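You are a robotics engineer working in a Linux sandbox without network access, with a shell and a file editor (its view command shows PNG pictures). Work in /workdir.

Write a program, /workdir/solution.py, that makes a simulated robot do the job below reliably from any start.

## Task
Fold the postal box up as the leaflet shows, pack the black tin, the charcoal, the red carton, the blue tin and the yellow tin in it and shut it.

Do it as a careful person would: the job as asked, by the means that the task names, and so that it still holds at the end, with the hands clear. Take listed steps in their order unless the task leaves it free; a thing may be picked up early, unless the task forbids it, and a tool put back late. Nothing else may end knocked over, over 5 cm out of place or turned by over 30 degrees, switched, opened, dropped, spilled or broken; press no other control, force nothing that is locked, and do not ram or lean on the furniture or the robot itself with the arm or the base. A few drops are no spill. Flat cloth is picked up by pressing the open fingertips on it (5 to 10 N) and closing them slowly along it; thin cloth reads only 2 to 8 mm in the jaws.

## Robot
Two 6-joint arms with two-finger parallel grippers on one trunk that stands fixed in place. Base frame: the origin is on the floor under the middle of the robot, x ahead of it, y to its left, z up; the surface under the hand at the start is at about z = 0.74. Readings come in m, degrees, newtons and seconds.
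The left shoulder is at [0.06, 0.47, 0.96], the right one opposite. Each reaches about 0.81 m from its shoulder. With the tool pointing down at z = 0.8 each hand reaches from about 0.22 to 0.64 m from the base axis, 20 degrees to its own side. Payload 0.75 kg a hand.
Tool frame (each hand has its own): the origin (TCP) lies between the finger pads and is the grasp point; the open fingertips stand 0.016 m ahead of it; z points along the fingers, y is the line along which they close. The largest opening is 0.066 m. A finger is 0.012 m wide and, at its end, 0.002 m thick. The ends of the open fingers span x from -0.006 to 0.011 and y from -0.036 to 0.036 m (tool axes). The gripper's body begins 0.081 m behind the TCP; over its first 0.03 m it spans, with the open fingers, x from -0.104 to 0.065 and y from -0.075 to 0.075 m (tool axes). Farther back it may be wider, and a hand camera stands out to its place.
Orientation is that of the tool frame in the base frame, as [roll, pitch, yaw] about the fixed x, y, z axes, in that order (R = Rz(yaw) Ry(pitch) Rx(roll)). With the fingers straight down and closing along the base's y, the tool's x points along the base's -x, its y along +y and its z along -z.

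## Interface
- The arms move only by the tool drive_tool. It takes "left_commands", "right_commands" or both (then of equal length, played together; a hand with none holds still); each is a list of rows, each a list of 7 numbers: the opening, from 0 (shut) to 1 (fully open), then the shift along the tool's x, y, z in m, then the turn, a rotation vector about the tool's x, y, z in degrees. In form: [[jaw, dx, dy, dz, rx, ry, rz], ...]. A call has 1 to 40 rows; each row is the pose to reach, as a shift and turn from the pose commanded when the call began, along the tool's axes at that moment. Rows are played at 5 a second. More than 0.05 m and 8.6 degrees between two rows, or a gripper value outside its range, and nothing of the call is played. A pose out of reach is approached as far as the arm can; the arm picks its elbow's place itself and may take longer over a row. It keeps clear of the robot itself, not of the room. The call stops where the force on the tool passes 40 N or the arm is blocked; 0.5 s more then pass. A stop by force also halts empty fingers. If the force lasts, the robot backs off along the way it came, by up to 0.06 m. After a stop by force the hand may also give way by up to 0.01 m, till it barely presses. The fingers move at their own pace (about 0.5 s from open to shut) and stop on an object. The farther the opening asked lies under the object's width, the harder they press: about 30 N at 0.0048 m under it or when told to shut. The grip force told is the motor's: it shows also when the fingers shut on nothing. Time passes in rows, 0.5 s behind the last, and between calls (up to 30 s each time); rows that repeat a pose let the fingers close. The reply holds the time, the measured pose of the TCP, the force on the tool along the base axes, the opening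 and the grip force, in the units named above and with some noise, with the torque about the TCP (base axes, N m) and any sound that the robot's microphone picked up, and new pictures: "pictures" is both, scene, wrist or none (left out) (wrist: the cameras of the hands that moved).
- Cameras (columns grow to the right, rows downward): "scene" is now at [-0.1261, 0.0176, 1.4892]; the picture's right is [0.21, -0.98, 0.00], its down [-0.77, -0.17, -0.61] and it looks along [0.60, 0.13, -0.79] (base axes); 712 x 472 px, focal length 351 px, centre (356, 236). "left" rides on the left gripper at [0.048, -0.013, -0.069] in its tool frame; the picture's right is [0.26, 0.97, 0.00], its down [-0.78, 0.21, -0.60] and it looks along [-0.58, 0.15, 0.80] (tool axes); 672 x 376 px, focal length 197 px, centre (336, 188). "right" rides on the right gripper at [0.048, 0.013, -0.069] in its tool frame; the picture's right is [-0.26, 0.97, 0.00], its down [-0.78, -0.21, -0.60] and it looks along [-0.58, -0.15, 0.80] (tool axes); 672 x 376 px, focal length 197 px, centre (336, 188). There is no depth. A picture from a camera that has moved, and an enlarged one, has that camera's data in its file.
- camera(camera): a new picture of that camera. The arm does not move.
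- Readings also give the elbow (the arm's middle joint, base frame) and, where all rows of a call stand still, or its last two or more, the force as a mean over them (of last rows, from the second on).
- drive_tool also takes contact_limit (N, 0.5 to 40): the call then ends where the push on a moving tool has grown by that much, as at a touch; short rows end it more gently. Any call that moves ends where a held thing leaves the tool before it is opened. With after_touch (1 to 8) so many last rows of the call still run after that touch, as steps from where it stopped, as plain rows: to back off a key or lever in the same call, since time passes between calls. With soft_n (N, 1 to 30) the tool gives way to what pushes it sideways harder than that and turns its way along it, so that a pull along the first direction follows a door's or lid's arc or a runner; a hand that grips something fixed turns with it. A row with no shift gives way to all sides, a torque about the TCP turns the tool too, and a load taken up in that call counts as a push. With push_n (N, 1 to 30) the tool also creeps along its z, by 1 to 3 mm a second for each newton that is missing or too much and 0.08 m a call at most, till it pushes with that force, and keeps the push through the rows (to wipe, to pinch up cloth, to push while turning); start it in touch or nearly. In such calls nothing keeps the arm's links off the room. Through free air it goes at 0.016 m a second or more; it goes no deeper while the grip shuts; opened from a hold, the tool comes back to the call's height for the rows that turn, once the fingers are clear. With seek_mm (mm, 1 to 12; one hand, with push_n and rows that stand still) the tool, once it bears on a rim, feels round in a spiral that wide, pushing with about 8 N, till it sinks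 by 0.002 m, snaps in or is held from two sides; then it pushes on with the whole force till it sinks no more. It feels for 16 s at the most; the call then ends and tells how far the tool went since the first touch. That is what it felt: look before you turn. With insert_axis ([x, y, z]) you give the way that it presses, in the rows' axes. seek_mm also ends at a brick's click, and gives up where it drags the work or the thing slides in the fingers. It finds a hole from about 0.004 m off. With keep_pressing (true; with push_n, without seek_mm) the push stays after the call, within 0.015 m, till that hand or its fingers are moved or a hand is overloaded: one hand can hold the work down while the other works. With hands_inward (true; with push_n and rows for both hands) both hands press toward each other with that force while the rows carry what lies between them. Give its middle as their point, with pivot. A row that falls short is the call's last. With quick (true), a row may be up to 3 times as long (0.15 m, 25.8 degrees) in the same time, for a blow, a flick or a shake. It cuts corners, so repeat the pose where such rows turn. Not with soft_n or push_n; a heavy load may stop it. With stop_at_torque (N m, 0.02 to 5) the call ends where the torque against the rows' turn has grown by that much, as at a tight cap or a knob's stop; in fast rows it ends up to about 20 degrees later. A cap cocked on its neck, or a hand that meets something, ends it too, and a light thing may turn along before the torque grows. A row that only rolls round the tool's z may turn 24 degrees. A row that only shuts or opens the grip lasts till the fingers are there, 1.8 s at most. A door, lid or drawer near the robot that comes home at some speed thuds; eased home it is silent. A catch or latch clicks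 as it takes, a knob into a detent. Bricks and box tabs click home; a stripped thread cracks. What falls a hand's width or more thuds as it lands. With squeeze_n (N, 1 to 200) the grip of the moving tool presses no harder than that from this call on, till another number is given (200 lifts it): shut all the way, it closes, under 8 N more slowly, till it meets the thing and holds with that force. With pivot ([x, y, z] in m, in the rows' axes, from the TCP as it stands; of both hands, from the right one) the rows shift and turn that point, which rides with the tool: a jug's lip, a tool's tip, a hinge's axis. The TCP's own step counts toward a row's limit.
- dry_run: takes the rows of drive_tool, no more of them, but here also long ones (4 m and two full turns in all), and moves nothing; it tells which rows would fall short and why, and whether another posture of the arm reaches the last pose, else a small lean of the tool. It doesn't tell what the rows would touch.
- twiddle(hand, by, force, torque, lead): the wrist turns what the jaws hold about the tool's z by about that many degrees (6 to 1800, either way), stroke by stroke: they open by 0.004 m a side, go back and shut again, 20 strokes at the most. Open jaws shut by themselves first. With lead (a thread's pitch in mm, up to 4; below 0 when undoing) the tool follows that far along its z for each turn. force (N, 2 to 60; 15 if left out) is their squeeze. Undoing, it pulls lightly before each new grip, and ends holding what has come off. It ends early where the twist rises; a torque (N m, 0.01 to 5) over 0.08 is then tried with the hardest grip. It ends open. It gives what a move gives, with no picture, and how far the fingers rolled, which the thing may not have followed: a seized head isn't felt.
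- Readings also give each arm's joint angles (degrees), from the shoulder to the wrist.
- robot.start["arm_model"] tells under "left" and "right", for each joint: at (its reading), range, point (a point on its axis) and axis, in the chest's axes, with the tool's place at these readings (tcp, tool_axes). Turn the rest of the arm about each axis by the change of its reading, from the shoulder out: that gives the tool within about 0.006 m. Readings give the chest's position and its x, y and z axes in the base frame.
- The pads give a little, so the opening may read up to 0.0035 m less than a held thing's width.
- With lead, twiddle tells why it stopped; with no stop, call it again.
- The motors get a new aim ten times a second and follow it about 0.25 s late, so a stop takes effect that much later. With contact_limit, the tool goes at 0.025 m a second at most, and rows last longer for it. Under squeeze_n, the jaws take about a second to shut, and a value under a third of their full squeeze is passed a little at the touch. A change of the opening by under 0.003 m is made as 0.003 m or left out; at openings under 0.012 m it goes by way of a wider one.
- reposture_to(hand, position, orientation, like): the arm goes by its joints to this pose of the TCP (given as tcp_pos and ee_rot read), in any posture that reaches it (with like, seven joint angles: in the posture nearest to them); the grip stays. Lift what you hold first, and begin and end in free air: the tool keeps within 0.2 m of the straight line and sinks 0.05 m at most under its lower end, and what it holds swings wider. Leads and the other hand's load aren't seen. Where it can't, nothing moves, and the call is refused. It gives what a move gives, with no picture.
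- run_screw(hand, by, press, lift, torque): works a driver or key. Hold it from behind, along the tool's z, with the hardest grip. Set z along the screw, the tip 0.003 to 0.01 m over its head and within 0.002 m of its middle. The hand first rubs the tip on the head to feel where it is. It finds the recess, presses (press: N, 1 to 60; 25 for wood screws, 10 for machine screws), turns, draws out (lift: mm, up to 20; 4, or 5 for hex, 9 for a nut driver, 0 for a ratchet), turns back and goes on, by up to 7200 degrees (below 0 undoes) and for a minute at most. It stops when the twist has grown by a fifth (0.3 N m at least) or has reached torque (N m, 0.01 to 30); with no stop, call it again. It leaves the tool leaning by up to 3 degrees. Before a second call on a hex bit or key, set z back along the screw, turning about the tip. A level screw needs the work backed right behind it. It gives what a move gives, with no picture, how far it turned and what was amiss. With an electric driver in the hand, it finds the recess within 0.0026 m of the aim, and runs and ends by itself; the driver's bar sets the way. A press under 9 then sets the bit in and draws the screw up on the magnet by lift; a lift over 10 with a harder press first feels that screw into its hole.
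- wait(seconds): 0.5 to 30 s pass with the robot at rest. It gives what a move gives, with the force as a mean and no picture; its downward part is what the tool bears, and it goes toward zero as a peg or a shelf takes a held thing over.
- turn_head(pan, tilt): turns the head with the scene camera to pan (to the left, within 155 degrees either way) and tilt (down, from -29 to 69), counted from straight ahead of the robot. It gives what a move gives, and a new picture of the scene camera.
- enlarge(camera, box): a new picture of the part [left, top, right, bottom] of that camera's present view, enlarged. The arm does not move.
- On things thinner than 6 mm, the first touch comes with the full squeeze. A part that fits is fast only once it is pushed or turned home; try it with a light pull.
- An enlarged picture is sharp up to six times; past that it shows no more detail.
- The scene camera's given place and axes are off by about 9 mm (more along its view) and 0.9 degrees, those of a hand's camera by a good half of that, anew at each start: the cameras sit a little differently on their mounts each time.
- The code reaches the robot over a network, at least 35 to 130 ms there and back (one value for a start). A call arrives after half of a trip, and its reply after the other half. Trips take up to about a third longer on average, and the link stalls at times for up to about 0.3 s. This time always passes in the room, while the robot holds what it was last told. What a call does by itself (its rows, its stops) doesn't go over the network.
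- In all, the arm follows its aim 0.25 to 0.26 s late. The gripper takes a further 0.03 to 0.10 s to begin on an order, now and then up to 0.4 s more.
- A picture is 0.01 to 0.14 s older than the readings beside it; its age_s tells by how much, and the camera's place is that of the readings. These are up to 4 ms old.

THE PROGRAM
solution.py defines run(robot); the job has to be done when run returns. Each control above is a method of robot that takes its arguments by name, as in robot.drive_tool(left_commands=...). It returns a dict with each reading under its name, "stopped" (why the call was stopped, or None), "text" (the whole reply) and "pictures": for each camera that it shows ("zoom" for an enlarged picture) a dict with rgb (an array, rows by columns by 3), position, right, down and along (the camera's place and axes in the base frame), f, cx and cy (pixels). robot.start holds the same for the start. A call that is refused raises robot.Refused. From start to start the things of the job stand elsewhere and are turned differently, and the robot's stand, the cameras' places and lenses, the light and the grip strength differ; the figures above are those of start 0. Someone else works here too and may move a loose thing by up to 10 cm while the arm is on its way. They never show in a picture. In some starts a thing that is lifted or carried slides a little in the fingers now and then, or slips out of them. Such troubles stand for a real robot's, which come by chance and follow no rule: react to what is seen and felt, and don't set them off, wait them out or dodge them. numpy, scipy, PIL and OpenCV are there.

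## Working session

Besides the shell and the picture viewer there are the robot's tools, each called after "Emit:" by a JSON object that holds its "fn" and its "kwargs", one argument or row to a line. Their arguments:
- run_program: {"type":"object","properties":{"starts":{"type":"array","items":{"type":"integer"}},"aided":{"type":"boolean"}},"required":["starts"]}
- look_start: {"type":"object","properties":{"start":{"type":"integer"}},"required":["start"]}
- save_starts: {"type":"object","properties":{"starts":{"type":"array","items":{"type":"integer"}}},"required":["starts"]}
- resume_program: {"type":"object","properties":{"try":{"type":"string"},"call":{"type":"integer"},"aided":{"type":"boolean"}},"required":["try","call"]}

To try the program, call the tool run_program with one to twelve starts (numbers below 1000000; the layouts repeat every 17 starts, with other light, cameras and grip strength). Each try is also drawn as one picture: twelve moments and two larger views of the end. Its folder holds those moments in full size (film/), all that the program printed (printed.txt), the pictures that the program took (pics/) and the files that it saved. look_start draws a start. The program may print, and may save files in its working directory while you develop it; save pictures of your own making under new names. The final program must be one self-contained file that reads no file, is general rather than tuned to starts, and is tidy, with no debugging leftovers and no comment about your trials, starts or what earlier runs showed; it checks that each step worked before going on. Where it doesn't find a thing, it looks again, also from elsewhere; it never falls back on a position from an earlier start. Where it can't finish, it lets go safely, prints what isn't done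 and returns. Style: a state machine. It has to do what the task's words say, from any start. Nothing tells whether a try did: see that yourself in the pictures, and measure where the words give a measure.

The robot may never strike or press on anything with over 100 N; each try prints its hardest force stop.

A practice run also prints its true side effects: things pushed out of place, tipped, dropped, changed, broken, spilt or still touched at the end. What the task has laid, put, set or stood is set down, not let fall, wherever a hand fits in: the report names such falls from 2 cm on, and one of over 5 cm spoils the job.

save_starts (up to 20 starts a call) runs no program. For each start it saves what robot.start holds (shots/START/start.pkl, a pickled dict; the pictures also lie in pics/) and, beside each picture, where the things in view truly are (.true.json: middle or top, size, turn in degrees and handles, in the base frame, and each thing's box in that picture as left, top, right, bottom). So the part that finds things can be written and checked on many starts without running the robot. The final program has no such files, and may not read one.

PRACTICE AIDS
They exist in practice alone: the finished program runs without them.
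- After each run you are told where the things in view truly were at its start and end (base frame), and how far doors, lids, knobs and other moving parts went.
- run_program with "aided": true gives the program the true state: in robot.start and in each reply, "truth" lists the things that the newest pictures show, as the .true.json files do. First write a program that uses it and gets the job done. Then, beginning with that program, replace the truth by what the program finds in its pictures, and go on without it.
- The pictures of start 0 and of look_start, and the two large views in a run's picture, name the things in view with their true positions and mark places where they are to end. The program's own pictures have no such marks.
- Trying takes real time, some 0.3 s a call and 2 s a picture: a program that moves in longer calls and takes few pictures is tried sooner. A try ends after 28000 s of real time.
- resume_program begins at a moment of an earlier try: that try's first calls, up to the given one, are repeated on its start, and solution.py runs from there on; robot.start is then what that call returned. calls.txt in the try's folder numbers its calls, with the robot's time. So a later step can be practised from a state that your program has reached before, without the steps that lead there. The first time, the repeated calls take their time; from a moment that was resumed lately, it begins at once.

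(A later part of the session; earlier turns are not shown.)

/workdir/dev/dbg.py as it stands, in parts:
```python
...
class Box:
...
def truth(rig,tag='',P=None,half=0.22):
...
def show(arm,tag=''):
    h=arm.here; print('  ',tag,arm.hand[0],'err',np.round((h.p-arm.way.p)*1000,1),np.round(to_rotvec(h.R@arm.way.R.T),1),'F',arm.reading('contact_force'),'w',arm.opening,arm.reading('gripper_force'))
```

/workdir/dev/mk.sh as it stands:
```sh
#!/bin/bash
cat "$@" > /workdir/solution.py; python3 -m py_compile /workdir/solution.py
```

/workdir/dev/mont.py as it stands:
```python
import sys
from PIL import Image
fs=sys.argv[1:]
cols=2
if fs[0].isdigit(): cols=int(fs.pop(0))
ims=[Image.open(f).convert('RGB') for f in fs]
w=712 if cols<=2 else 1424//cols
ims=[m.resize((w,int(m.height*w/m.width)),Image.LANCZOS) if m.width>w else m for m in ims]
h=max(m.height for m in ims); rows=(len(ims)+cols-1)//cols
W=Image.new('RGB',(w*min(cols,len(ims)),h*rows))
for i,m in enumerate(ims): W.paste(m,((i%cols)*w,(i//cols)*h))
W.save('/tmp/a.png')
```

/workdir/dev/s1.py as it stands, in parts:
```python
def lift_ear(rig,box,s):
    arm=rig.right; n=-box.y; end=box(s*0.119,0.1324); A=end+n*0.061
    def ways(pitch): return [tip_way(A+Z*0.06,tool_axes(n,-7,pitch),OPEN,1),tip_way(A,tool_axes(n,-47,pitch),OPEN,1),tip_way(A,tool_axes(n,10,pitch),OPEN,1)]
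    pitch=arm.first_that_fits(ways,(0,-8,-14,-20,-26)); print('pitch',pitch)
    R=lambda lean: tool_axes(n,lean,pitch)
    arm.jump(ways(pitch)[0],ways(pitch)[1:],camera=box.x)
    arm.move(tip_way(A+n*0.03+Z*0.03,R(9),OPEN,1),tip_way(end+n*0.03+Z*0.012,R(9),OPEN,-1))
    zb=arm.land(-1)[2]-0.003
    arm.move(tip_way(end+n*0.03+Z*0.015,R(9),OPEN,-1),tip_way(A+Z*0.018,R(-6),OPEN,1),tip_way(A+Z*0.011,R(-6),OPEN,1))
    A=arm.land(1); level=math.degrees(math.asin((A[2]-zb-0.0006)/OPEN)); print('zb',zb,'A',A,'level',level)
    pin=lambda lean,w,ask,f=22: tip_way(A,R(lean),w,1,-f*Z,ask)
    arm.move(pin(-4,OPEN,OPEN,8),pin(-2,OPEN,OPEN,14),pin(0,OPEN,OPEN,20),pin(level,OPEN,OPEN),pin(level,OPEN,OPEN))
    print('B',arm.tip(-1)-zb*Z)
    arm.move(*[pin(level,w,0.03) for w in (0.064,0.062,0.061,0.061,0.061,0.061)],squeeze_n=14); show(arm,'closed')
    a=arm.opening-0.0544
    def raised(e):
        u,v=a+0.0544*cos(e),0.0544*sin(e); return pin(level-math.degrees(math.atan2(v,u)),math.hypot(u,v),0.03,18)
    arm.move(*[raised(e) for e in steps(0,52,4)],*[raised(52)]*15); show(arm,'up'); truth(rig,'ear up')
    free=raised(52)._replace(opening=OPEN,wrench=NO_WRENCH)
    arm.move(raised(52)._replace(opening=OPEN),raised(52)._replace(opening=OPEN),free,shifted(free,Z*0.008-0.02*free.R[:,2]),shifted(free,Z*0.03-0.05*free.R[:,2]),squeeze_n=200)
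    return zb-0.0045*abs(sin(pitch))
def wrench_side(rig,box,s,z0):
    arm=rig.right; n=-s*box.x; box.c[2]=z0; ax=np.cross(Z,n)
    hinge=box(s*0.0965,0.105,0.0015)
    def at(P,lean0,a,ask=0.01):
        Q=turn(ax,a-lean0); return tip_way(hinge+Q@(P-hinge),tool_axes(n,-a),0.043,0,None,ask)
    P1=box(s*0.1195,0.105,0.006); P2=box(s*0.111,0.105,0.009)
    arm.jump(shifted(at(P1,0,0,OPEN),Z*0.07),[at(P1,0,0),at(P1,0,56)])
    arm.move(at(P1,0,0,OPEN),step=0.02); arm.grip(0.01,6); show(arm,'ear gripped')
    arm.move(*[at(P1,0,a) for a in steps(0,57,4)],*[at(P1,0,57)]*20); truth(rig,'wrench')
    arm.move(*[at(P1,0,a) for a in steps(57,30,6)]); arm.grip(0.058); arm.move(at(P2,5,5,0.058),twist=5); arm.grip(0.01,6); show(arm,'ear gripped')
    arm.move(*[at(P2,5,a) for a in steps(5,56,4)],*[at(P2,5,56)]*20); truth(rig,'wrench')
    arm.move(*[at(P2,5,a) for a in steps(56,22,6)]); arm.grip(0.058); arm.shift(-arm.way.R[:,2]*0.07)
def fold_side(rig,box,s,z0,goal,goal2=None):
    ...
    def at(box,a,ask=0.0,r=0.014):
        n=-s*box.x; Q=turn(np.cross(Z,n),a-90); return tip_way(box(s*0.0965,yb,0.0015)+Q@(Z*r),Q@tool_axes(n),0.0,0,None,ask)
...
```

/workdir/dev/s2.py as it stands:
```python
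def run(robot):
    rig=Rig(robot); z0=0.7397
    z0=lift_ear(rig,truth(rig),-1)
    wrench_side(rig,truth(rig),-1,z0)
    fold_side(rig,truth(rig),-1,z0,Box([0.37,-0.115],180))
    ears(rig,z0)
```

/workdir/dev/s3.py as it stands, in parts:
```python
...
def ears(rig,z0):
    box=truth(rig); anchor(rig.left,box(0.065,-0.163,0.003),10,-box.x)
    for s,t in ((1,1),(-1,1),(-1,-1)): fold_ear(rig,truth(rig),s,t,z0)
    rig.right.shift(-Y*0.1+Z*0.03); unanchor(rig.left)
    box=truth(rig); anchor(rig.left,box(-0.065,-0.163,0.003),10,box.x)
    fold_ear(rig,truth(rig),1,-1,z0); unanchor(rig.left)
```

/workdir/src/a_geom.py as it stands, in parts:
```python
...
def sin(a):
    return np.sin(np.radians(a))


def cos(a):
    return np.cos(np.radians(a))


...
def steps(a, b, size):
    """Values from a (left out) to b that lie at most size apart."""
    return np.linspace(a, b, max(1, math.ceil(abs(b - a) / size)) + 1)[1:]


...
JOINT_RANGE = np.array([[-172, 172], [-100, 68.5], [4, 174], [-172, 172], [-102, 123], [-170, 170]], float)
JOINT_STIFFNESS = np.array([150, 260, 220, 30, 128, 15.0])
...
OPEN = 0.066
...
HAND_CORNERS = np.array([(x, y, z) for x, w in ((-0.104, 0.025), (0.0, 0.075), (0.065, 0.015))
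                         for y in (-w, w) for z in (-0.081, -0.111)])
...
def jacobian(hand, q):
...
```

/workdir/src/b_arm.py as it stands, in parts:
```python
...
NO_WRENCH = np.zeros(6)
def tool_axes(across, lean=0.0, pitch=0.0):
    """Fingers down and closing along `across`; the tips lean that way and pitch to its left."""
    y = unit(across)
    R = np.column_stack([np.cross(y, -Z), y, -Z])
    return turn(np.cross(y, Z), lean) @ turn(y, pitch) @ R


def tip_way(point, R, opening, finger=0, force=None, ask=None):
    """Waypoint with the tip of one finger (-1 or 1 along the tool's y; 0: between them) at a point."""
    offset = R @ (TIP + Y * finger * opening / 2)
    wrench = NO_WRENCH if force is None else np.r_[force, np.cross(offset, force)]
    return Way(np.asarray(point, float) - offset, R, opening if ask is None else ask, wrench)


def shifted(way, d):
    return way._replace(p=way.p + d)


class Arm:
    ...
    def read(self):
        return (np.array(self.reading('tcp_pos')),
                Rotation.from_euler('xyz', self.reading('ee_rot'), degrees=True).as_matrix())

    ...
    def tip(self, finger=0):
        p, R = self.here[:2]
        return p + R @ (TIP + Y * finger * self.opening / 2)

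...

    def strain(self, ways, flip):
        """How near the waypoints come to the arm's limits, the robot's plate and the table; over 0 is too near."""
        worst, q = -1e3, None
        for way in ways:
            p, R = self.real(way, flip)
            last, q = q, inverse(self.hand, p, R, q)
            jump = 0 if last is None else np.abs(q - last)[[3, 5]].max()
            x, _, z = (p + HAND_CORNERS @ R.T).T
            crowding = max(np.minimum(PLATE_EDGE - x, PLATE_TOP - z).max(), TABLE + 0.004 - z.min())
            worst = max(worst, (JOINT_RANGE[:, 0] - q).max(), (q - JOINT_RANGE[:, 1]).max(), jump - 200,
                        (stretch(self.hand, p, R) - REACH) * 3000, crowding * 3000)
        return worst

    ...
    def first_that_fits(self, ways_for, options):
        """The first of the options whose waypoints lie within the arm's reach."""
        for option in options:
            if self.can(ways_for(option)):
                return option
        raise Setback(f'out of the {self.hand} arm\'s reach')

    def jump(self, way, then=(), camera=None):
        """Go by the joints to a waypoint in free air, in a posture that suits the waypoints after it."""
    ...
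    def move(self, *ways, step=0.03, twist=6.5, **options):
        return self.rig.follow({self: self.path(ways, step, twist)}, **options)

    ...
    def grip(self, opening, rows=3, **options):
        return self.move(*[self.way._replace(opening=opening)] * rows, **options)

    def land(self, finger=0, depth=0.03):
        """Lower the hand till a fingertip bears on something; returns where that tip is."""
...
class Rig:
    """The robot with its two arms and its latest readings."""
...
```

Emit:
{"fn": "resume_program", "kwargs": {
  "try": "032_start2",
  "call": 56,
  "aided": true
}}

```text
start 2: the program crashed; ended at 145 s after 30 calls; force stops 0; side effects: none; picture: runs/033_start2/film.png
truly, at the start (base frame, m): postal box middle [0.443, -0.089, 0.741], turned -180.0 degrees; black tin middle [0.576, 0.196, 0.758], turned -84.0 degrees; postal box inside top [0.443, -0.091, 0.743], turned -180.0 degrees; charcoal middle [0.501, 0.197, 0.758], turned -91.0 degrees; red carton middle [0.436, 0.198, 0.757], turned -98.0 degrees; blue tin middle [0.371, 0.235, 0.758], turned -91.0 degrees; yellow tin middle [0.34, 0.165, 0.758], turned -91.0 degrees; picture ledge middle [0.505, 0.322, 0.748], turned 0.0 degrees; order board middle [0.456, 0.198, 0.744], turned -91.0 degrees; top rail middle [0.35, 0.4, 0.746], turned -90.0 degrees; easel upright middle [0.506, 0.413, 0.749], turned -90.0 degrees; easel foot middle [0.5, 0.47, 0.766], turned -90.0 degrees; postal box right side middle [0.323, -0.09, 0.741], turned to 0.0 degrees (shut 90.0, open 0.0); postal box right front ear middle [0.322, 0.017, 0.741], turned to -0.0 degrees (shut 90.0, open 0.0); postal box inner wall middle [0.442, 0.071, 0.741], turned to 0.0 degrees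 (shut 90.0, open 0.0); postal box right back ear middle [0.324, -0.195, 0.741], turned to 0.0 degrees (shut 90.0, open 0.0)
truly, at the end (base frame, m): postal box middle [0.353, -0.107, 0.741], turned -167.0 degrees; black tin middle [0.576, 0.196, 0.758], turned -84.0 degrees; postal box inside top [0.353, -0.108, 0.743], turned -167.0 degrees; charcoal middle [0.501, 0.197, 0.758], turned -91.0 degrees; red carton middle [0.436, 0.198, 0.757], turned -98.0 degrees; blue tin middle [0.371, 0.235, 0.758], turned -91.0 degrees; yellow tin middle [0.34, 0.165, 0.758], turned -91.0 degrees; postal box left back ear middle [0.48, -0.182, 0.765], turned to 20.5 degrees (shut 90.0, open 0.0); postal box left side middle [0.463, -0.08, 0.759], turned to 44.8 degrees (shut 90.0, open 0.0); postal box back wall middle [0.377, -0.209, 0.742], turned to 0.0 degrees (shut 90.0, open 0.0); postal box left lid wing middle [0.509, -0.285, 0.742], turned to 0.9 degrees (shut 90.0, open 0.0); postal box lid middle [0.4, -0.307, 0.742], turned to -0.0 degrees (shut 90.0, open 0.0); postal box right back ear middle [0.28, -0.232, 0.765], turned to 0.4 degrees (shut 90.0, open 0.0); postal box left front ear middle [0.438, 0.024, 0.759], turned to 0.9 degrees (shut 90.0, open 0.0); postal box right side middle [0.255, -0.13, 0.765], turned to 81.9 degrees (shut 90.0, open 0.0); top rail middle [0.35, 0.4, 0.746], turned -90.0 degrees
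truly, parts that move: postal box right side turns from 90 (shut) to 0 (open) degrees: 0 at the start, 0 to 140.3 on the way, 81.9 at the end; postal box right front ear turns from 90 (shut) to 0 (open) degrees: -0 at the start, -8.7 to -0 on the way, -1 at the end; postal box inner wall turns from 90 (shut) to 0 (open) degrees: 0 at the start, 0 to 0 on the way, 0 at the end; postal box right back ear turns from 90 (shut) to 0 (open) degrees: 0 at the start, -10.4 to 25.1 on the way, 0.4 at the end; postal box back wall turns from 90 (shut) to 0 (open) degrees: 0 at the start, -3.1 to 0.6 on the way, 0 at the end; postal box right lid wing turns from 90 (shut) to 0 (open) degrees: 0.2 at the start, 0.2 to 0.2 on the way, 0.2 at the end; postal box lid turns from 90 (shut) to 0 (open) degrees: -0 at the start, -0.5 to 0.4 on the way, -0 at the end; postal box left back ear turns from 90 (shut) to 0 (open) degrees: 0.3 at the start, 0.3 to 50.2 on the way, 20.5 at the end
 t=91.8 box [0.386, -0.111, 0.742] -177.0 tilt 0, Rside=82.6, RFE=-1.0, front=0.9
pitch -14
zb 0.7422675212806547 A [ 0.5102 -0.1754  0.7455] level 2.316925742955812
B [ 0.5109 -0.2442  0.0016]
   closed r err [-3.2 -3.3  0.2] [-0.4  0.6 -0.4] F [-6.5, -5.0, 27.3] w 0.0585 12.5
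   up r err [-4.4 -6.1 -8.3] [ 0.7  2.  -1.8] F [7.5, 2.7, 18.7] w 0.052 12.9
ear up t=112.6 box [0.382, -0.115, 0.742] -177.0 tilt 0, LBE=50.2, Llid wing=0.9, LFE=1.1
 t=114.5 box [0.372, -0.074, 0.786] -176.0 tilt 8, LBE=24.4, Lside=-3.3, back=-1.4
   ear gripped r err [-0.8 -0.1 -1. ] [-0.1  0.2  0.1] F [-11.2, -7.1, 2.4] w 0.0424 32.5
wrench t=127.5 box [0.369, -0.097, 0.742] -165.0 tilt 0, LBE=34.7, back=0.0, Lside=57.1
   ear gripped r err [-0.5 -0.6 -1. ] [-0.2  0.3 -0. ] F [0.3, 0.3, 3.5] w 0.038 33.2
wrench t=141.0 box [0.365, -0.1, 0.745] -165.0 tilt 2, LBE=24.2, back=-3.1, Lside=81.7
 t=145.3 box [0.353, -0.107, 0.741] -167.0 tilt 0, LBE=20.5, Lside=44.8, back=0.0
Traceback (most recent call last):
  File "solution.py", line 443, in run
    fold_side(rig,truth(rig),-1,z0,Box([0.37,-0.115],180))
    ~~~~~~~~~^^^^^^^^^^^^^^^^^^^^^^^^^^^^^^^^^^^^^^^^^^^^^
  File "solution.py", line 408, in fold_side
    arm.jump(top,[first,at(box,90),at(goal,90),at(goal,143),at(goal2,90)]); arm.move(top,first,step=0.02)
    ~~~~~~~~^^^^^^^^^^^^^^^^^^^^^^^^^^^^^^^^^^^^^^^^^^^^^^^^^^^^^^^^^^^^^^
  File "solution.py", line 227, in jump
    raise Setback(f'out of the {self.hand} arm\'s reach')
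<run_path>.Setback: out of the right arm's reach
```

```bash
cd /workdir && ls runs/033_start2/pics/*zoom.png | tail -7; python3 dev/mont.py 2 $(ls runs/033_start2/pics/*zoom.png | tail -5 | head -2)
```

```text
runs/033_start2/pics/076_zoom.png
runs/033_start2/pics/090_zoom.png
runs/033_start2/pics/092_zoom.png
runs/033_start2/pics/099_zoom.png
runs/033_start2/pics/106_zoom.png
runs/033_start2/pics/110_zoom.png
```

View /tmp/a.png

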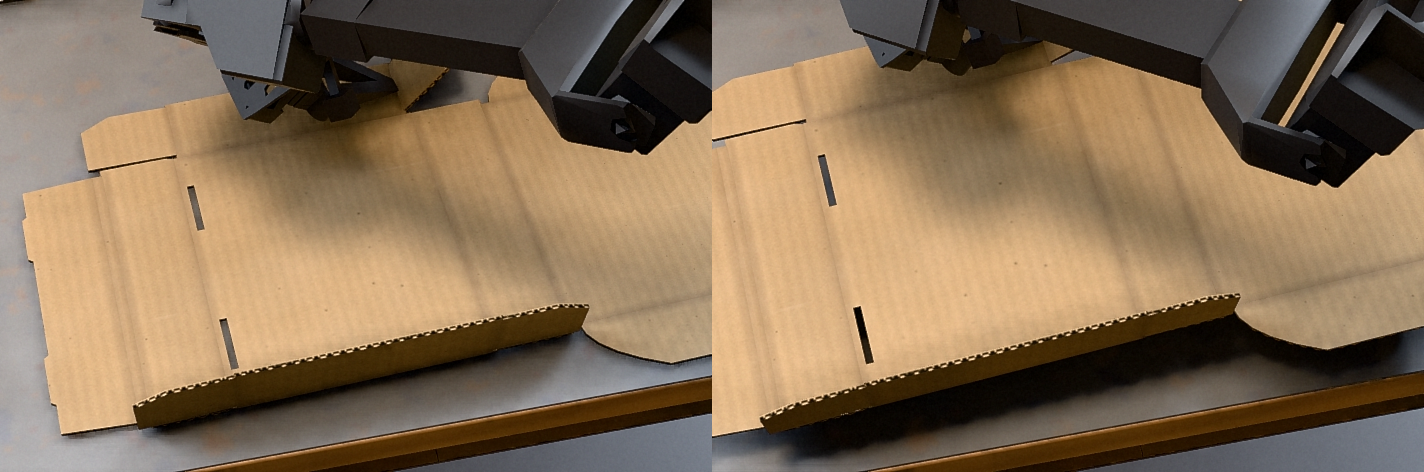

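```bash
cd /workdir && python3 - <<'E'
s=open('dev/s1.py').read()
i=s.index('def wrench_side')
s='''def lift_ear(rig,box,s):
    arm=rig.right; n=-box.y; end=box(s*0.117,0.1324); A=end+n*0.054
    def ways(pitch): return [tip_way(A+Z*0.06,tool_axes(n,-7,pitch),OPEN,1),tip_way(A+n*0.01,tool_axes(n,-42,pitch),OPEN,1),tip_way(A,tool_axes(n,10,pitch),OPEN,1)]
    pitch=arm.first_that_fits(ways,(0,-8,-14,-20,-26)); print('pitch',pitch)
    R=lambda lean: tool_axes(n,lean,pitch)
    arm.jump(ways(pitch)[0],ways(pitch)[1:],camera=box.x)
    arm.move(tip_way(A+n*0.03+Z*0.03,R(9),OPEN,1),tip_way(end+n*0.03+Z*0.012,R(9),OPEN,-1))
    zb=arm.land(-1)[2]-0.003
    arm.move(tip_way(end+n*0.03+Z*0.015,R(9),OPEN,-1),tip_way(A+Z*0.018,R(-6),OPEN,1),tip_way(A+Z*0.011,R(-6),OPEN,1))
    A=arm.land(1); level=math.degrees(math.asin((A[2]-zb-0.0006)/OPEN)); print('zb',zb,'A',A,'level',level)
    pin=lambda lean,w,ask,f=22: tip_way(A,R(lean),w,1,-f*Z,ask)
    arm.move(pin(-4,OPEN,OPEN,8),pin(-2,OPEN,OPEN,14),pin(0,OPEN,OPEN,20),pin(level,OPEN,OPEN),pin(level,OPEN,OPEN))
    arm.move(*[pin(level,w,0.03) for w in (0.063,0.059,0.056,0.054,0.054,0.054,0.054)],squeeze_n=12); show(arm,'probe')
    w=arm.opening; B=arm.tip(-1); A=A+n*(0.0615-w)
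    arm.move(pin(level,OPEN,OPEN,0)._replace(p=arm.way.p),shifted(pin(level,OPEN,OPEN,0),Z*0.004),shifted(pin(level,OPEN,OPEN,0),Z*0.004),pin(level,OPEN,OPEN,0),pin(level,OPEN,OPEN,10),pin(level,OPEN,OPEN),pin(level,OPEN,OPEN))
    arm.move(*[pin(level,w,0.03) for w in (0.064,0.063,0.063,0.063,0.063)],squeeze_n=13); show(arm,'closed')
    a=arm.opening+0.0015-0.0544
    def raised(e,ask=0.03,w=None):
        u,v=a+0.0544*cos(e),0.0544*sin(e); return pin(level-math.degrees(math.atan2(v,u)),w or math.hypot(u,v),ask,22)
    arm.move(*[raised(e) for e in steps(0,24,4)]); show(arm,'half')
    arm.move(*[raised(e) for e in steps(24,48,4)],*[raised(48)]*15,squeeze_n=9); show(arm,'up'); truth(rig,'ear up')
    arm.move(*[raised(48,OPEN,w) for w in (0.062,0.065,OPEN)],squeeze_n=200)
    arm.move(*[raised(e,OPEN,OPEN)._replace(wrench=NO_WRENCH) for e in steps(48,24,6)],*[shifted(raised(e,OPEN,OPEN)._replace(wrench=NO_WRENCH),Z*h) for e,h in ((18,0.004),(12,0.01),(6,0.02),(0,0.04),(0,0.06))])
    return zb-0.0045*abs(sin(pitch))
'''+s[i:]
open('dev/s1.py','w').write(s)
E
dev/mk.sh src/a_geom.py src/b_arm.py dev/dbg.py dev/s1.py dev/s3.py dev/s2.py
```

```text
(no output)
```

Emit:
{"fn": "resume_program", "kwargs": {
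  "try": "032_start2",
  "call": 56,
  "aided": true
}}

```text
start 2: the program crashed; ended at 116 s after 16 calls; force stops 0; side effects: post box left side is still touched; post box left back ear is still touched; picture: runs/034_start2/film.png
truly, at the start (base frame, m): postal box middle [0.443, -0.089, 0.741], turned -180.0 degrees; black tin middle [0.576, 0.196, 0.758], turned -84.0 degrees; postal box inside top [0.443, -0.091, 0.743], turned -180.0 degrees; charcoal middle [0.501, 0.197, 0.758], turned -91.0 degrees; red carton middle [0.436, 0.198, 0.757], turned -98.0 degrees; blue tin middle [0.371, 0.235, 0.758], turned -91.0 degrees; yellow tin middle [0.34, 0.165, 0.758], turned -91.0 degrees; picture ledge middle [0.505, 0.322, 0.748], turned 0.0 degrees; order board middle [0.456, 0.198, 0.744], turned -91.0 degrees; top rail middle [0.35, 0.4, 0.746], turned -90.0 degrees; easel upright middle [0.506, 0.413, 0.749], turned -90.0 degrees; easel foot middle [0.5, 0.47, 0.766], turned -90.0 degrees; postal box right side middle [0.323, -0.09, 0.741], turned to 0.0 degrees (shut 90.0, open 0.0); postal box right front ear middle [0.322, 0.017, 0.741], turned to -0.0 degrees (shut 90.0, open 0.0); postal box inner wall middle [0.442, 0.071, 0.741], turned to 0.0 degrees (shut 90.0, open 0.0); postal box right back ear middle [0.324, -0.195, 0.741], turned to 0.0 degrees (shut 90.0, open 0.0)
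truly, at the end (base frame, m): postal box middle [0.38, -0.112, 0.741], turned -177.0 degrees; black tin middle [0.576, 0.196, 0.758], turned -84.0 degrees; postal box inside top [0.38, -0.114, 0.743], turned -177.0 degrees; charcoal middle [0.501, 0.197, 0.758], turned -91.0 degrees; red carton middle [0.436, 0.198, 0.757], turned -98.0 degrees; blue tin middle [0.371, 0.235, 0.758], turned -91.0 degrees; yellow tin middle [0.34, 0.165, 0.758], turned -91.0 degrees; postal box left back ear middle [0.506, -0.202, 0.761], turned to 45.0 degrees (shut 90.0, open 0.0); postal box left side middle [0.5, -0.105, 0.741], turned to 0.0 degrees (shut 90.0, open 0.0); postal box left lid wing middle [0.503, -0.315, 0.742], turned to 0.9 degrees (shut 90.0, open 0.0); postal box back wall middle [0.386, -0.218, 0.741], turned to 0.1 degrees (shut 90.0, open 0.0); postal box lid middle [0.392, -0.318, 0.742], turned to -0.1 degrees (shut 90.0, open 0.0); postal box left front ear middle [0.494, 0.002, 0.742], turned to 1.1 degrees (shut 90.0, open 0.0); top rail middle [0.35, 0.4, 0.746], turned -90.0 degrees; postal box right back ear middle [0.287, -0.223, 0.765], turned to 0.4 degrees (shut 90.0, open 0.0); postal box front wall middle [0.373, -0.007, 0.742], turned to 0.4 degrees (shut 90.0, open 0.0)
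truly, parts that move: postal box right side turns from 90 (shut) to 0 (open) degrees: 0 at the start, 0 to 82.6 on the way, 82.6 at the end; postal box right front ear turns from 90 (shut) to 0 (open) degrees: -0 at the start, -1 to -0 on the way, -1 at the end; postal box inner wall turns from 90 (shut) to 0 (open) degrees: 0 at the start, 0 to 0 on the way, 0 at the end; postal box right back ear turns from 90 (shut) to 0 (open) degrees: 0 at the start, 0 to 0.4 on the way, 0.4 at the end; postal box back wall turns from 90 (shut) to 0 (open) degrees: -0.2 at the start, -0.2 to 0.1 on the way, 0.1 at the end; postal box right lid wing turns from 90 (shut) to 0 (open) degrees: 0.2 at the start, 0.2 to 0.2 on the way, 0.2 at the end; postal box front wall turns from 90 (shut) to 0 (open) degrees: 0.9 at the start, 0.4 to 0.9 on the way, 0.4 at the end; postal box lid turns from 90 (shut) to 0 (open) degrees: 0.2 at the start, -0.1 to 0.2 on the way, -0.1 at the end
 t=91.8 box [0.386, -0.111, 0.742] -177.0 tilt 0, Rside=82.6, RFE=-1.0, front=0.9
pitch -8
zb 0.7412166693536691 A [ 0.5083 -0.1826  0.7447] level 2.5021561726266297
   probe r err [-2.1 -2.1 -0. ] [-0.5  0.4  0.1] F [-5.3, -1.6, 27.4] w 0.0515 9.8
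   closed r err [-1.9 -2.1  0.5] [-0.2 -0.  -0.2] F [0.4, -1.5, 18.5] w 0.0572 10.3
   half r err [-3.6 -3.7 -3.7] [-0.2  1.2 -0.6] F [-3.2, -5.9, 22.0] w 0.0533 12.2
   TEXT right hand out of reach, approached as far as the arm can: row 10 (row 10: joint 2 at its end (1 is at the shoulder); short by 0.003 m and 1.0 degrees)
Traceback (most recent call last):
  File "solution.py", line 444, in run
    z0=lift_ear(rig,truth(rig),-1)
  File "solution.py", line 388, in lift_ear
    arm.move(*[raised(e) for e in steps(24,48,4)],*[raised(48)]*15,squeeze_n=9); show(arm,'up'); truth(rig,'ear up')
    ~~~~~~~~^^^^^^^^^^^^^^^^^^^^^^^^^^^^^^^^^^^^^^^^^^^^^^^^^^^^^^^^^^^^^^^^^^^
  File "solution.py", line 267, in move
    return self.rig.follow({self: self.path(ways, step, twist)}, **options)
           ~~~~~~~~~~~~~~~^^^^^^^^^^^^^^^^^^^^^^^^^^^^^^^^^^^^^^^^^^^^^^^^^
  File "solution.py", line 336, in follow
    raise Setback(reply['stopped'] or 'a hand fell short of its path')
<run_path>.Setback: a hand fell short of its path
```

```bash
cd /workdir && python3 - <<'E'
s=open('src/b_arm.py').read()
s=s.replace('''            x, _, z = (p + HAND_CORNERS @ R.T).T
''','''            aim = q + self.load_of(q, way)
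            x, _, z = (p + HAND_CORNERS @ R.T).T
''').replace("(JOINT_RANGE[:, 0] - q).max(), (q - JOINT_RANGE[:, 1]).max()","(JOINT_RANGE[:, 0] - aim).max(), (aim - JOINT_RANGE[:, 1]).max()")
s=s.replace('''            self.load = np.degrees(jacobian(self.hand, goal).T @ way.wrench / JOINT_STIFFNESS) \\
                if way.wrench.any() else np.zeros(6)
''','''            self.load = self.load_of(goal, way)
''')
s=s.replace('''    def strain(self''','''    def load_of(self, q, way):
        """How far the joints have to be aimed beyond q for the tool to exert the waypoint's wrench."""
        if not way.wrench.any():
            return np.zeros(6)
        return np.degrees(jacobian(self.hand, q).T @ way.wrench / JOINT_STIFFNESS)

    def strain(self''')
open('src/b_arm.py','w').write(s)
s=open('dev/s1.py').read()
s=s.replace("tip_way(A+n*0.01,tool_axes(n,-42,pitch),OPEN,1)","tip_way(A+n*0.012,tool_axes(n,-42,pitch),0.056,1,-24*Z)")
s=s.replace('''    w=arm.opening; B=arm.tip(-1); A=A+n*(0.0615-w)
    arm.move(pin(level,OPEN,OPEN,0)._replace(p=arm.way.p),shifted(pin(level,OPEN,OPEN,0),Z*0.004),shifted(pin(level,OPEN,OPEN,0),Z*0.004),pin(level,OPEN,OPEN,0),pin(level,OPEN,OPEN,10),pin(level,OPEN,OPEN),pin(level,OPEN,OPEN))
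''','''    w=arm.opening; B=arm.tip(-1); print(B); eased=arm.way._replace(opening=w+0.003); A=A+n*((B-A)@n+0.0625)
    over=shifted(pin(level-3,OPEN,OPEN,0),Z*0.006)
    arm.move(eased,eased,eased._replace(wrench=NO_WRENCH),shifted(eased._replace(wrench=NO_WRENCH),Z*0.007),shifted(eased._replace(wrench=NO_WRENCH),Z*0.007),over,over,pin(level-3,OPEN,OPEN,0),pin(level-2,OPEN,OPEN,10),pin(level-1,OPEN,OPEN,18),pin(level,OPEN,OPEN),pin(level,OPEN,OPEN))
''').replace("squeeze_n=13); show(arm,'closed')","squeeze_n=13); show(arm,'closed'); print(arm.tip(-1))")
open('dev/s1.py','w').write(s)
E
dev/mk.sh src/a_geom.py src/b_arm.py dev/dbg.py dev/s1.py dev/s3.py dev/s2.py
```

```text
(no output)
```

Emit:
{"fn": "resume_program", "kwargs": {
  "try": "032_start2",
  "call": 56,
  "aided": true
}}

```text
start 2: the program crashed; ended at 115 s after 15 calls; force stops 0; side effects: post box left side is still touched; picture: runs/035_start2/film.png
truly, at the start (base frame, m): postal box middle [0.443, -0.089, 0.741], turned -180.0 degrees; black tin middle [0.576, 0.196, 0.758], turned -84.0 degrees; postal box inside top [0.443, -0.091, 0.743], turned -180.0 degrees; charcoal middle [0.501, 0.197, 0.758], turned -91.0 degrees; red carton middle [0.436, 0.198, 0.757], turned -98.0 degrees; blue tin middle [0.371, 0.235, 0.758], turned -91.0 degrees; yellow tin middle [0.34, 0.165, 0.758], turned -91.0 degrees; picture ledge middle [0.505, 0.322, 0.748], turned 0.0 degrees; order board middle [0.456, 0.198, 0.744], turned -91.0 degrees; top rail middle [0.35, 0.4, 0.746], turned -90.0 degrees; easel upright middle [0.506, 0.413, 0.749], turned -90.0 degrees; easel foot middle [0.5, 0.47, 0.766], turned -90.0 degrees; postal box right side middle [0.323, -0.09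, 0.741], turned to 0.0 degrees (shut 90.0, open 0.0); postal box right front ear middle [0.322, 0.017, 0.741], turned to -0.0 degrees (shut 90.0, open 0.0); postal box inner wall middle [0.442, 0.071, 0.741], turned to 0.0 degrees (shut 90.0, open 0.0); postal box right back ear middle [0.324, -0.195, 0.741], turned to 0.0 degrees (shut 90.0, open 0.0)
truly, at the end (base frame, m): postal box middle [0.382, -0.117, 0.741], turned -177.0 degrees; black tin middle [0.576, 0.196, 0.758], turned -84.0 degrees; postal box inside top [0.382, -0.119, 0.743], turned -177.0 degrees; charcoal middle [0.501, 0.197, 0.758], turned -91.0 degrees; red carton middle [0.436, 0.198, 0.757], turned -98.0 degrees; blue tin middle [0.371, 0.235, 0.758], turned -91.0 degrees; yellow tin middle [0.34, 0.165, 0.758], turned -91.0 degrees; postal box left back ear middle [0.507, -0.217, 0.742], turned to 0.2 degrees (shut 90.0, open 0.0); postal box left side middle [0.503, -0.112, 0.741], turned to -0.0 degrees (shut 90.0, open 0.0); postal box back wall middle [0.387, -0.223, 0.742], turned to 0.1 degrees (shut 90.0, open 0.0); postal box left lid wing middle [0.502, -0.322, 0.742], turned to -0.0 degrees (shut 90.0, open 0.0); postal box left front ear middle [0.498, -0.005, 0.742], turned to 1.0 degrees (shut 90.0, open 0.0); postal box lid middle [0.391, -0.323, 0.742], turned to -0.1 degrees (shut 90.0, open 0.0); postal box front wall middle [0.378, -0.012, 0.742], turned to 0.3 degrees (shut 90.0, open 0.0); postal box right back ear middle [0.288, -0.227, 0.765], turned to 0.4 degrees (shut 90.0, open 0.0); top rail middle [0.35, 0.4, 0.746], turned -90.0 degrees
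truly, parts that move: postal box right side turns from 90 (shut) to 0 (open) degrees: 0 at the start, 0 to 82.6 on the way, 82.6 at the end; postal box right front ear turns from 90 (shut) to 0 (open) degrees: -0 at the start, -1 to -0 on the way, -1 at the end; postal box inner wall turns from 90 (shut) to 0 (open) degrees: 0 at the start, 0 to 0 on the way, 0 at the end; postal box right back ear turns from 90 (shut) to 0 (open) degrees: 0 at the start, 0 to 0.4 on the way, 0.4 at the end; postal box back wall turns from 90 (shut) to 0 (open) degrees: -0.2 at the start, -0.2 to 0.1 on the way, 0.1 at the end; postal box right lid wing turns from 90 (shut) to 0 (open) degrees: 0.2 at the start, 0.2 to 0.2 on the way, 0.2 at the end; postal box front wall turns from 90 (shut) to 0 (open) degrees: 0.9 at the start, 0.2 to 0.9 on the way, 0.3 at the end; postal box lid turns from 90 (shut) to 0 (open) degrees: 0.2 at the start, -0.1 to 0.2 on the way, -0.1 at the end
 t=91.8 box [0.386, -0.111, 0.742] -177.0 tilt 0, Rside=82.6, RFE=-1.0, front=0.9
pitch -14
zb 0.7422470792344541 A [ 0.5086 -0.1824  0.7454] level 2.2409409896085437
   probe r err [-6.4  2.6  0.2] [-0.6  0.7  0.6] F [-6.8, 0.7, 24.9] w 0.0439 3.8
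[ 0.5048 -0.2288  0.7439]
   closed r err [-3.5  0.2  0.7] [-0.2  0.2  0.4] F [-2.9, -0.7, 28.9] w 0.0476 10.3
[ 0.5072 -0.221   0.744 ]
   half r err [-6.7  0.2 -8. ] [ 0.9  1.7 -0.9] F [-3.5, -5.7, 19.0] w 0.0312 0.0
   TEXT right hand out of reach, approached as far as the arm can: row 6 (row 6: joint 2 at its end (1 is at the shoulder); short by 0.005 m and 5.0 degrees)
Traceback (most recent call last):
  File "solution.py", line 451, in run
    z0=lift_ear(rig,truth(rig),-1)
  File "solution.py", line 395, in lift_ear
    arm.move(*[raised(e) for e in steps(24,48,4)],*[raised(48)]*15,squeeze_n=9); show(arm,'up'); truth(rig,'ear up')
    ~~~~~~~~^^^^^^^^^^^^^^^^^^^^^^^^^^^^^^^^^^^^^^^^^^^^^^^^^^^^^^^^^^^^^^^^^^^
  File "solution.py", line 273, in move
    return self.rig.follow({self: self.path(ways, step, twist)}, **options)
           ~~~~~~~~~~~~~~~^^^^^^^^^^^^^^^^^^^^^^^^^^^^^^^^^^^^^^^^^^^^^^^^^
  File "solution.py", line 342, in follow
    raise Setback(reply['stopped'] or 'a hand fell short of its path')
<run_path>.Setback: a hand fell short of its path
```

```bash
cd /workdir && python3 - <<'E'
s=open('dev/s1.py').read()
s=s.replace("level=math.degrees(math.asin((A[2]-zb-0.0006)/OPEN))","level=math.degrees(math.asin((A[2]-zb+0.0009)/OPEN))")
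s=s.replace("squeeze_n=12); show(arm,'probe')","squeeze_n=12); show(arm,'probe')").replace("    arm.move(*[pin(level,w,0.03) for w in (0.063,0.059","    print('B',arm.tip(-1)-zb*Z); arm.move(*[pin(level,w,0.03) for w in (0.063,0.059")
s=s.replace("    arm.move(*[raised(e) for e in steps(0,24,4)]); show(arm,'half')","    level-=1.0; arm.move(*[raised(e) for e in steps(0,24,3)]); show(arm,'half')")
open('dev/s1.py','w').write(s)
E
dev/mk.sh src/a_geom.py src/b_arm.py dev/dbg.py dev/s1.py dev/s3.py dev/s2.py
```

```text
(no output)
```

Emit:
{"fn": "resume_program", "kwargs": {
  "try": "032_start2",
  "call": 56,
  "aided": true
}}

```text
start 2: the program crashed; ended at 145 s after 30 calls; force stops 0; side effects: post box left back ear is still touched; picture: runs/036_start2/film.png
truly, at the start (base frame, m): postal box middle [0.443, -0.089, 0.741], turned -180.0 degrees; black tin middle [0.576, 0.196, 0.758], turned -84.0 degrees; postal box inside top [0.443, -0.091, 0.743], turned -180.0 degrees; charcoal middle [0.501, 0.197, 0.758], turned -91.0 degrees; red carton middle [0.436, 0.198, 0.757], turned -98.0 degrees; blue tin middle [0.371, 0.235, 0.758], turned -91.0 degrees; yellow tin middle [0.34, 0.165, 0.758], turned -91.0 degrees; picture ledge middle [0.505, 0.322, 0.748], turned 0.0 degrees; order board middle [0.456, 0.198, 0.744], turned -91.0 degrees; top rail middle [0.35, 0.4, 0.746], turned -90.0 degrees; easel upright middle [0.506, 0.413, 0.749], turned -90.0 degrees; easel foot middle [0.5, 0.47, 0.766], turned -90.0 degrees; postal box right side middle [0.323, -0.09, 0.741], turned to 0.0 degrees (shut 90.0, open 0.0); postal box right front ear middle [0.322, 0.017, 0.741], turned to -0.0 degrees (shut 90.0, open 0.0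); postal box inner wall middle [0.442, 0.071, 0.741], turned to 0.0 degrees (shut 90.0, open 0.0); postal box right back ear middle [0.324, -0.195, 0.741], turned to 0.0 degrees (shut 90.0, open 0.0)
truly, at the end (base frame, m): postal box middle [0.42, -0.097, 0.745], turned 176.0 degrees; black tin middle [0.576, 0.196, 0.758], turned -84.0 degrees; postal box inside top [0.42, -0.098, 0.746], turned 176.0 degrees; charcoal middle [0.501, 0.197, 0.758], turned -91.0 degrees; red carton middle [0.436, 0.198, 0.757], turned -98.0 degrees; blue tin middle [0.371, 0.235, 0.758], turned -91.0 degrees; yellow tin middle [0.34, 0.165, 0.758], turned -91.0 degrees; postal box left back ear middle [0.506, -0.209, 0.764], turned to -3.7 degrees (shut 90.0, open 0.0); postal box back wall middle [0.413, -0.202, 0.741], turned to 2.6 degrees (shut 90.0, open 0.0); postal box left side middle [0.512, -0.104, 0.769], turned to 101.8 degrees (shut 90.0, open 0.0); postal box left lid wing middle [0.516, -0.313, 0.742], turned to 0.9 degrees (shut 90.0, open 0.0); postal box lid middle [0.406, -0.302, 0.742], turned to -0.0 degrees (shut 90.0, open 0.0); postal box right back ear middle [0.313, -0.196, 0.764], turned to 0.6 degrees (shut 90.0, open 0.0); postal box left front ear middle [0.519, 0.003, 0.773], turned to 0.9 degrees (shut 90.0, open 0.0); postal box right side middle [0.32, -0.091, 0.769], turned to 79.6 degrees (shut 90.0, open 0.0); postal box lid flap middle [0.4, -0.398, 0.742], turned to 0.1 degrees (shut 90.0, open 0.0)
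truly, parts that move: postal box right side turns from 90 (shut) to 0 (open) degrees: 0 at the start, 0 to 82.6 on the way, 79.6 at the end; postal box right front ear turns from 90 (shut) to 0 (open) degrees: -0 at the start, -1 to -0 on the way, -1 at the end; postal box inner wall turns from 90 (shut) to 0 (open) degrees: 0 at the start, 0 to 0 on the way, 0 at the end; postal box right back ear turns from 90 (shut) to 0 (open) degrees: 0 at the start, 0 to 0.6 on the way, 0.6 at the end; postal box back wall turns from 90 (shut) to 0 (open) degrees: -0.2 at the start, -0.2 to 2.6 on the way, 2.6 at the end; postal box right lid wing turns from 90 (shut) to 0 (open) degrees: 0.2 at the start, 0.2 to 0.2 on the way, 0.2 at the end; postal box front wall turns from 90 (shut) to 0 (open) degrees: 0.9 at the start, 0.2 to 0.9 on the way, 0.2 at the end; postal box lid turns from 90 (shut) to 0 (open) degrees: 0.2 at the start, -0.1 to 0.2 on the way, -0 at the end
 t=91.8 box [0.386, -0.111, 0.742] -177.0 tilt 0, Rside=82.6, RFE=-1.0, front=0.9
pitch -14
zb 0.742140034435756 A [ 0.5087 -0.1823  0.7453] level 3.5311688717501895
B [ 0.5107 -0.2507  0.0008]
   probe r err [-2.  -2.5  0.5] [-0.6  0.4 -0.1] F [-5.3, -4.5, 25.1] w 0.052 9.7
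[ 0.5094 -0.2378  0.7428]
   closed r err [-2.5 -2.2  0.5] [-0.3  0.6 -0.3] F [-6.5, -5.8, 26.2] w 0.0601 12.2
[ 0.5087 -0.2389  0.7421]
   half r err [-5.  -2.9 -3.7] [ 0.1  1.4 -0.7] F [-3.3, -4.2, 22.6] w 0.0543 9.5
   up r err [-5.2 -4.8 -8.3] [ 0.8  2.3 -1.5] F [-5.1, -11.4, 22.9] w 0.0528 7.7
ear up t=119.3 box [0.382, -0.114, 0.742] -178.0 tilt 0, LBE=43.7, Llid wing=0.9, LFE=1.1
 t=123.0 box [0.385, -0.109, 0.741] -176.0 tilt 0, LBE=20.0
   ear gripped r err [-0.4 -0.1 -1.2] [-0.1 -0.   0.1] F [-9.2, -4.5, 1.9] w 0.0416 33.2
wrench t=135.9 box [0.39, -0.107, 0.744] -175.0 tilt 1, LBE=17.2, Lside=57.2
   ear gripped r err [ 1.  -1.   4.2] [-0.   0.3  0.6] F [-8.1, -6.3, 14.1] w 0.02 33.2
   TEXT stopped in row 8 (right hand): the held thing left the tool; the commanded pose is now the measured one
Traceback (most recent call last):
  File "solution.py", line 452, in run
    wrench_side(rig,truth(rig),-1,z0)
    ~~~~~~~~~~~^^^^^^^^^^^^^^^^^^^^^^
  File "solution.py", line 409, in wrench_side
    arm.move(*[at(P2,5,a) for a in steps(5,56,4)],*[at(P2,5,56)]*20); truth(rig,'wrench')
    ~~~~~~~~^^^^^^^^^^^^^^^^^^^^^^^^^^^^^^^^^^^^^^^^^^^^^^^^^^^^^^^^
  File "solution.py", line 273, in move
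    return self.rig.follow({self: self.path(ways, step, twist)}, **options)
           ~~~~~~~~~~~~~~~^^^^^^^^^^^^^^^^^^^^^^^^^^^^^^^^^^^^^^^^^^^^^^^^^
  File "solution.py", line 342, in follow
    raise Setback(reply['stopped'] or 'a hand fell short of its path')
<run_path>.Setback: stopped in row 8 (right hand): the held thing left the tool; the commanded pose is now the measured one
```

```bash
cd /workdir && python3 - <<'E'
s=open('dev/s1.py').read()
s=s.replace("hinge=box(s*0.0965,0.105,0.0015)","hinge=box(s*0.0965,0.108,0.0015)").replace("P1=box(s*0.1195,0.105,0.006); P2=box(s*0.111,0.105,0.009)","P1=box(s*0.1195,0.108,0.005); P2=box(s*0.111,0.108,0.005)")
s=s.replace("arm.grip(0.058); arm.move(at(P2,5,5,0.058),twist=5)","arm.grip(0.06); arm.move(shifted(at(P2,5,15,0.06),Z*0.006),at(P2,5,3,0.06),twist=5)")
open('dev/s1.py','w').write(s)
E
cat > dev/s2.py <<'E'
def run(robot):
    rig=Rig(robot); z0=0.741
    wrench_side(rig,truth(rig),-1,z0)
    fold_side(rig,truth(rig),-1,z0,Box([0.37,-0.115],180))
    ears(rig,z0)
E
dev/mk.sh src/a_geom.py src/b_arm.py dev/dbg.py dev/s1.py dev/s3.py dev/s2.py; grep -n "123.0" runs/036_start2/calls.txt
```

```text
75:75 123.0 s drive_tool
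```

Emit:
{"fn": "resume_program", "kwargs": {
  "try": "036_start2",
  "call": 75,
  "aided": true
}}

```text
start 2: the program crashed; ended at 260 s after 85 calls; force stops 0; side effects: post box inner is still touched; picture: runs/037_start2/film.png
truly, at the start (base frame, m): postal box middle [0.443, -0.089, 0.741], turned -180.0 degrees; black tin middle [0.576, 0.196, 0.758], turned -84.0 degrees; postal box inside top [0.443, -0.091, 0.743], turned -180.0 degrees; charcoal middle [0.501, 0.197, 0.758], turned -91.0 degrees; red carton middle [0.436, 0.198, 0.757], turned -98.0 degrees; blue tin middle [0.371, 0.235, 0.758], turned -91.0 degrees; yellow tin middle [0.34, 0.165, 0.758], turned -91.0 degrees; picture ledge middle [0.505, 0.322, 0.748], turned 0.0 degrees; order board middle [0.456, 0.198, 0.744], turned -91.0 degrees; top rail middle [0.35, 0.4, 0.746], turned -90.0 degrees; easel upright middle [0.506, 0.413, 0.749], turned -90.0 degrees; easel foot middle [0.5, 0.47, 0.766], turned -90.0 degrees; postal box right side middle [0.323, -0.09, 0.741], turned to 0.0 degrees (shut 90.0, open 0.0); postal box right front ear middle [0.322, 0.017, 0.741], turned to -0.0 degrees (shut 90.0, open 0.0); postal box inner wall middle [0.442, 0.071, 0.741], turned to 0.0 degrees (shut 90.0, open 0.0); postal box right back ear middle [0.324, -0.195, 0.741], turned to 0.0 degrees (shut 90.0, open 0.0)
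truly, at the end (base frame, m): postal box middle [0.288, -0.102, 0.745], turned -178.0 degrees; black tin middle [0.576, 0.196, 0.758], turned -84.0 degrees; postal box inside top [0.288, -0.104, 0.746], turned -178.0 degrees; charcoal middle [0.501, 0.197, 0.758], turned -91.0 degrees; red carton middle [0.436, 0.198, 0.757], turned -98.0 degrees; blue tin middle [0.371, 0.235, 0.758], turned -91.0 degrees; yellow tin middle [0.34, 0.165, 0.758], turned -91.0 degrees; postal box inner wall middle [0.281, 0.058, 0.741], turned to 2.5 degrees (shut 90.0, open 0.0); postal box wall top middle [0.282, 0.031, 0.742], turned to 2.5 degrees (shut 90.0, open 0.0); postal box left front ear middle [0.382, 0.001, 0.777], turned to 42.6 degrees (shut 90.0, open 0.0); postal box front wall middle [0.284, 0.003, 0.744], turned to -5.9 degrees (shut 90.0, open 0.0); postal box left side middle [0.401, -0.098, 0.762], turned to 47.0 degrees (shut 90.0, open 0.0); postal box left back ear middle [0.407, -0.203, 0.758], turned to -6.2 degrees (shut 90.0, open 0.0); order board middle [0.456, 0.198, 0.744], turned -91.0 degrees; postal box back wall middle [0.292, -0.208, 0.743], turned to -0.8 degrees (shut 90.0, open 0.0); postal box left lid wing middle [0.406, -0.307, 0.742], turned to 0.8 degrees (shut 90.0, open 0.0)
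truly, parts that move: postal box right side turns from 90 (shut) to 0 (open) degrees: 0 at the start, 0 to 103.4 on the way, 84.5 at the end; postal box right front ear turns from 90 (shut) to 0 (open) degrees: -0 at the start, -3.3 to 3.6 on the way, 1.4 at the end; postal box inner wall turns from 90 (shut) to 0 (open) degrees: 0 at the start, -9.4 to 2.5 on the way, 2.5 at the end; postal box right back ear turns from 90 (shut) to 0 (open) degrees: 0 at the start, 0 to 0.5 on the way, 0.5 at the end; postal box back wall turns from 90 (shut) to 0 (open) degrees: -0.2 at the start, -9.7 to 2.3 on the way, -0.8 at the end; postal box right lid wing turns from 90 (shut) to 0 (open) degrees: 0.2 at the start, 0.2 to 0.2 on the way, 0.2 at the end; postal box front wall turns from 90 (shut) to 0 (open) degrees: 0.9 at the start, -62 to 2.7 on the way, -5.9 at the end; postal box lid turns from 90 (shut) to 0 (open) degrees: 0.2 at the start, -1.2 to 3.5 on the way, 2.6 at the end
9.0 tilt 9
ear done t=229.2 box [0.281, -0.093, 0.759] 179.0 tilt 9
 t=229.2 box [0.281, -0.093, 0.759] 179.0 tilt 9
tilt 0
   twisted r err [-0.4 10.1 16.3] [ 2.1 -0.8  0.1] F [-6.6, -3.2, 13.2] w 0.0 22.0
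twisted t=243.2 box [0.265, -0.104, 0.742] -180.0 tilt 1, LFE=97.6, inner=0.1, wall top=0.3, Lside=72.8, front=0.7, LBE=-24.9, Rside=103.4, back=-1.5
ear done t=248.1 box [0.281, -0.099, 0.748] -179.0 tilt 4, LFE=42.5, front=-5.0, Lside=47.0, LBE=-21.2, Rside=84.6
 t=251.7 box [0.281, -0.099, 0.748] -179.0 tilt 4, back=-0.2
anchor lean 20
   anchored l err [ 0.5 -0.7 -0.1] [-0.1 -0.1 -0. ] F [-1.6, 1.2, 14.7] w 0.0 25.8
 t=260.1 box [0.288, -0.102, 0.745] -178.0 tilt 1, inner=2.5, wall top=2.5, front=-5.9, LBE=-6.2
tilt 0
Traceback (most recent call last):
  File "solution.py", line 307, in call
    reply = getattr(self.robot, name)(**arguments)
Refused: it found no way there; nothing moved

During handling of the above exception, another exception occurred:

Traceback (most recent call last):
  File "solution.py", line 453, in run
    ears(rig,z0)
    ~~~~^^^^^^^^
  File "solution.py", line 448, in ears
    fold_ear(rig,truth(rig),1,-1,z0); unanchor(rig.left)
    ~~~~~~~~^^^^^^^^^^^^^^^^^^^^^^^^
  File "solution.py", line 440, in fold_ear
    arm.jump(top,[at(e,tilt) for e in range(0,131,26)],camera=t*box.y*0-box.y); arm.move(top,at(0,tilt,0.04),step=0.02); arm.grip(0,4)
    ~~~~~~~~^^^^^^^^^^^^^^^^^^^^^^^^^^^^^^^^^^^^^^^^^^^^^^^^^^^^^^^^^^^^^^^^^^
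  File "solution.py", line 237, in jump
    self.rig.call('reposture_to', hand=self.hand, position=p.tolist(), like=np.insert(q, 2, 0).tolist(),
    ~~~~~~~~~~~~~^^^^^^^^^^^^^^^^^^^^^^^^^^^^^^^^^^^^^^^^^^^^^^^^^^^^^^^^^^^^^^^^^^^^^^^^^^^^^^^^^^^^^^^
  File "solution.py", line 309, in call
    raise Setback(f'{name} was refused: {refusal}')
<run_path>.Setback: reposture_to was refused: it found no way there; nothing moved
```

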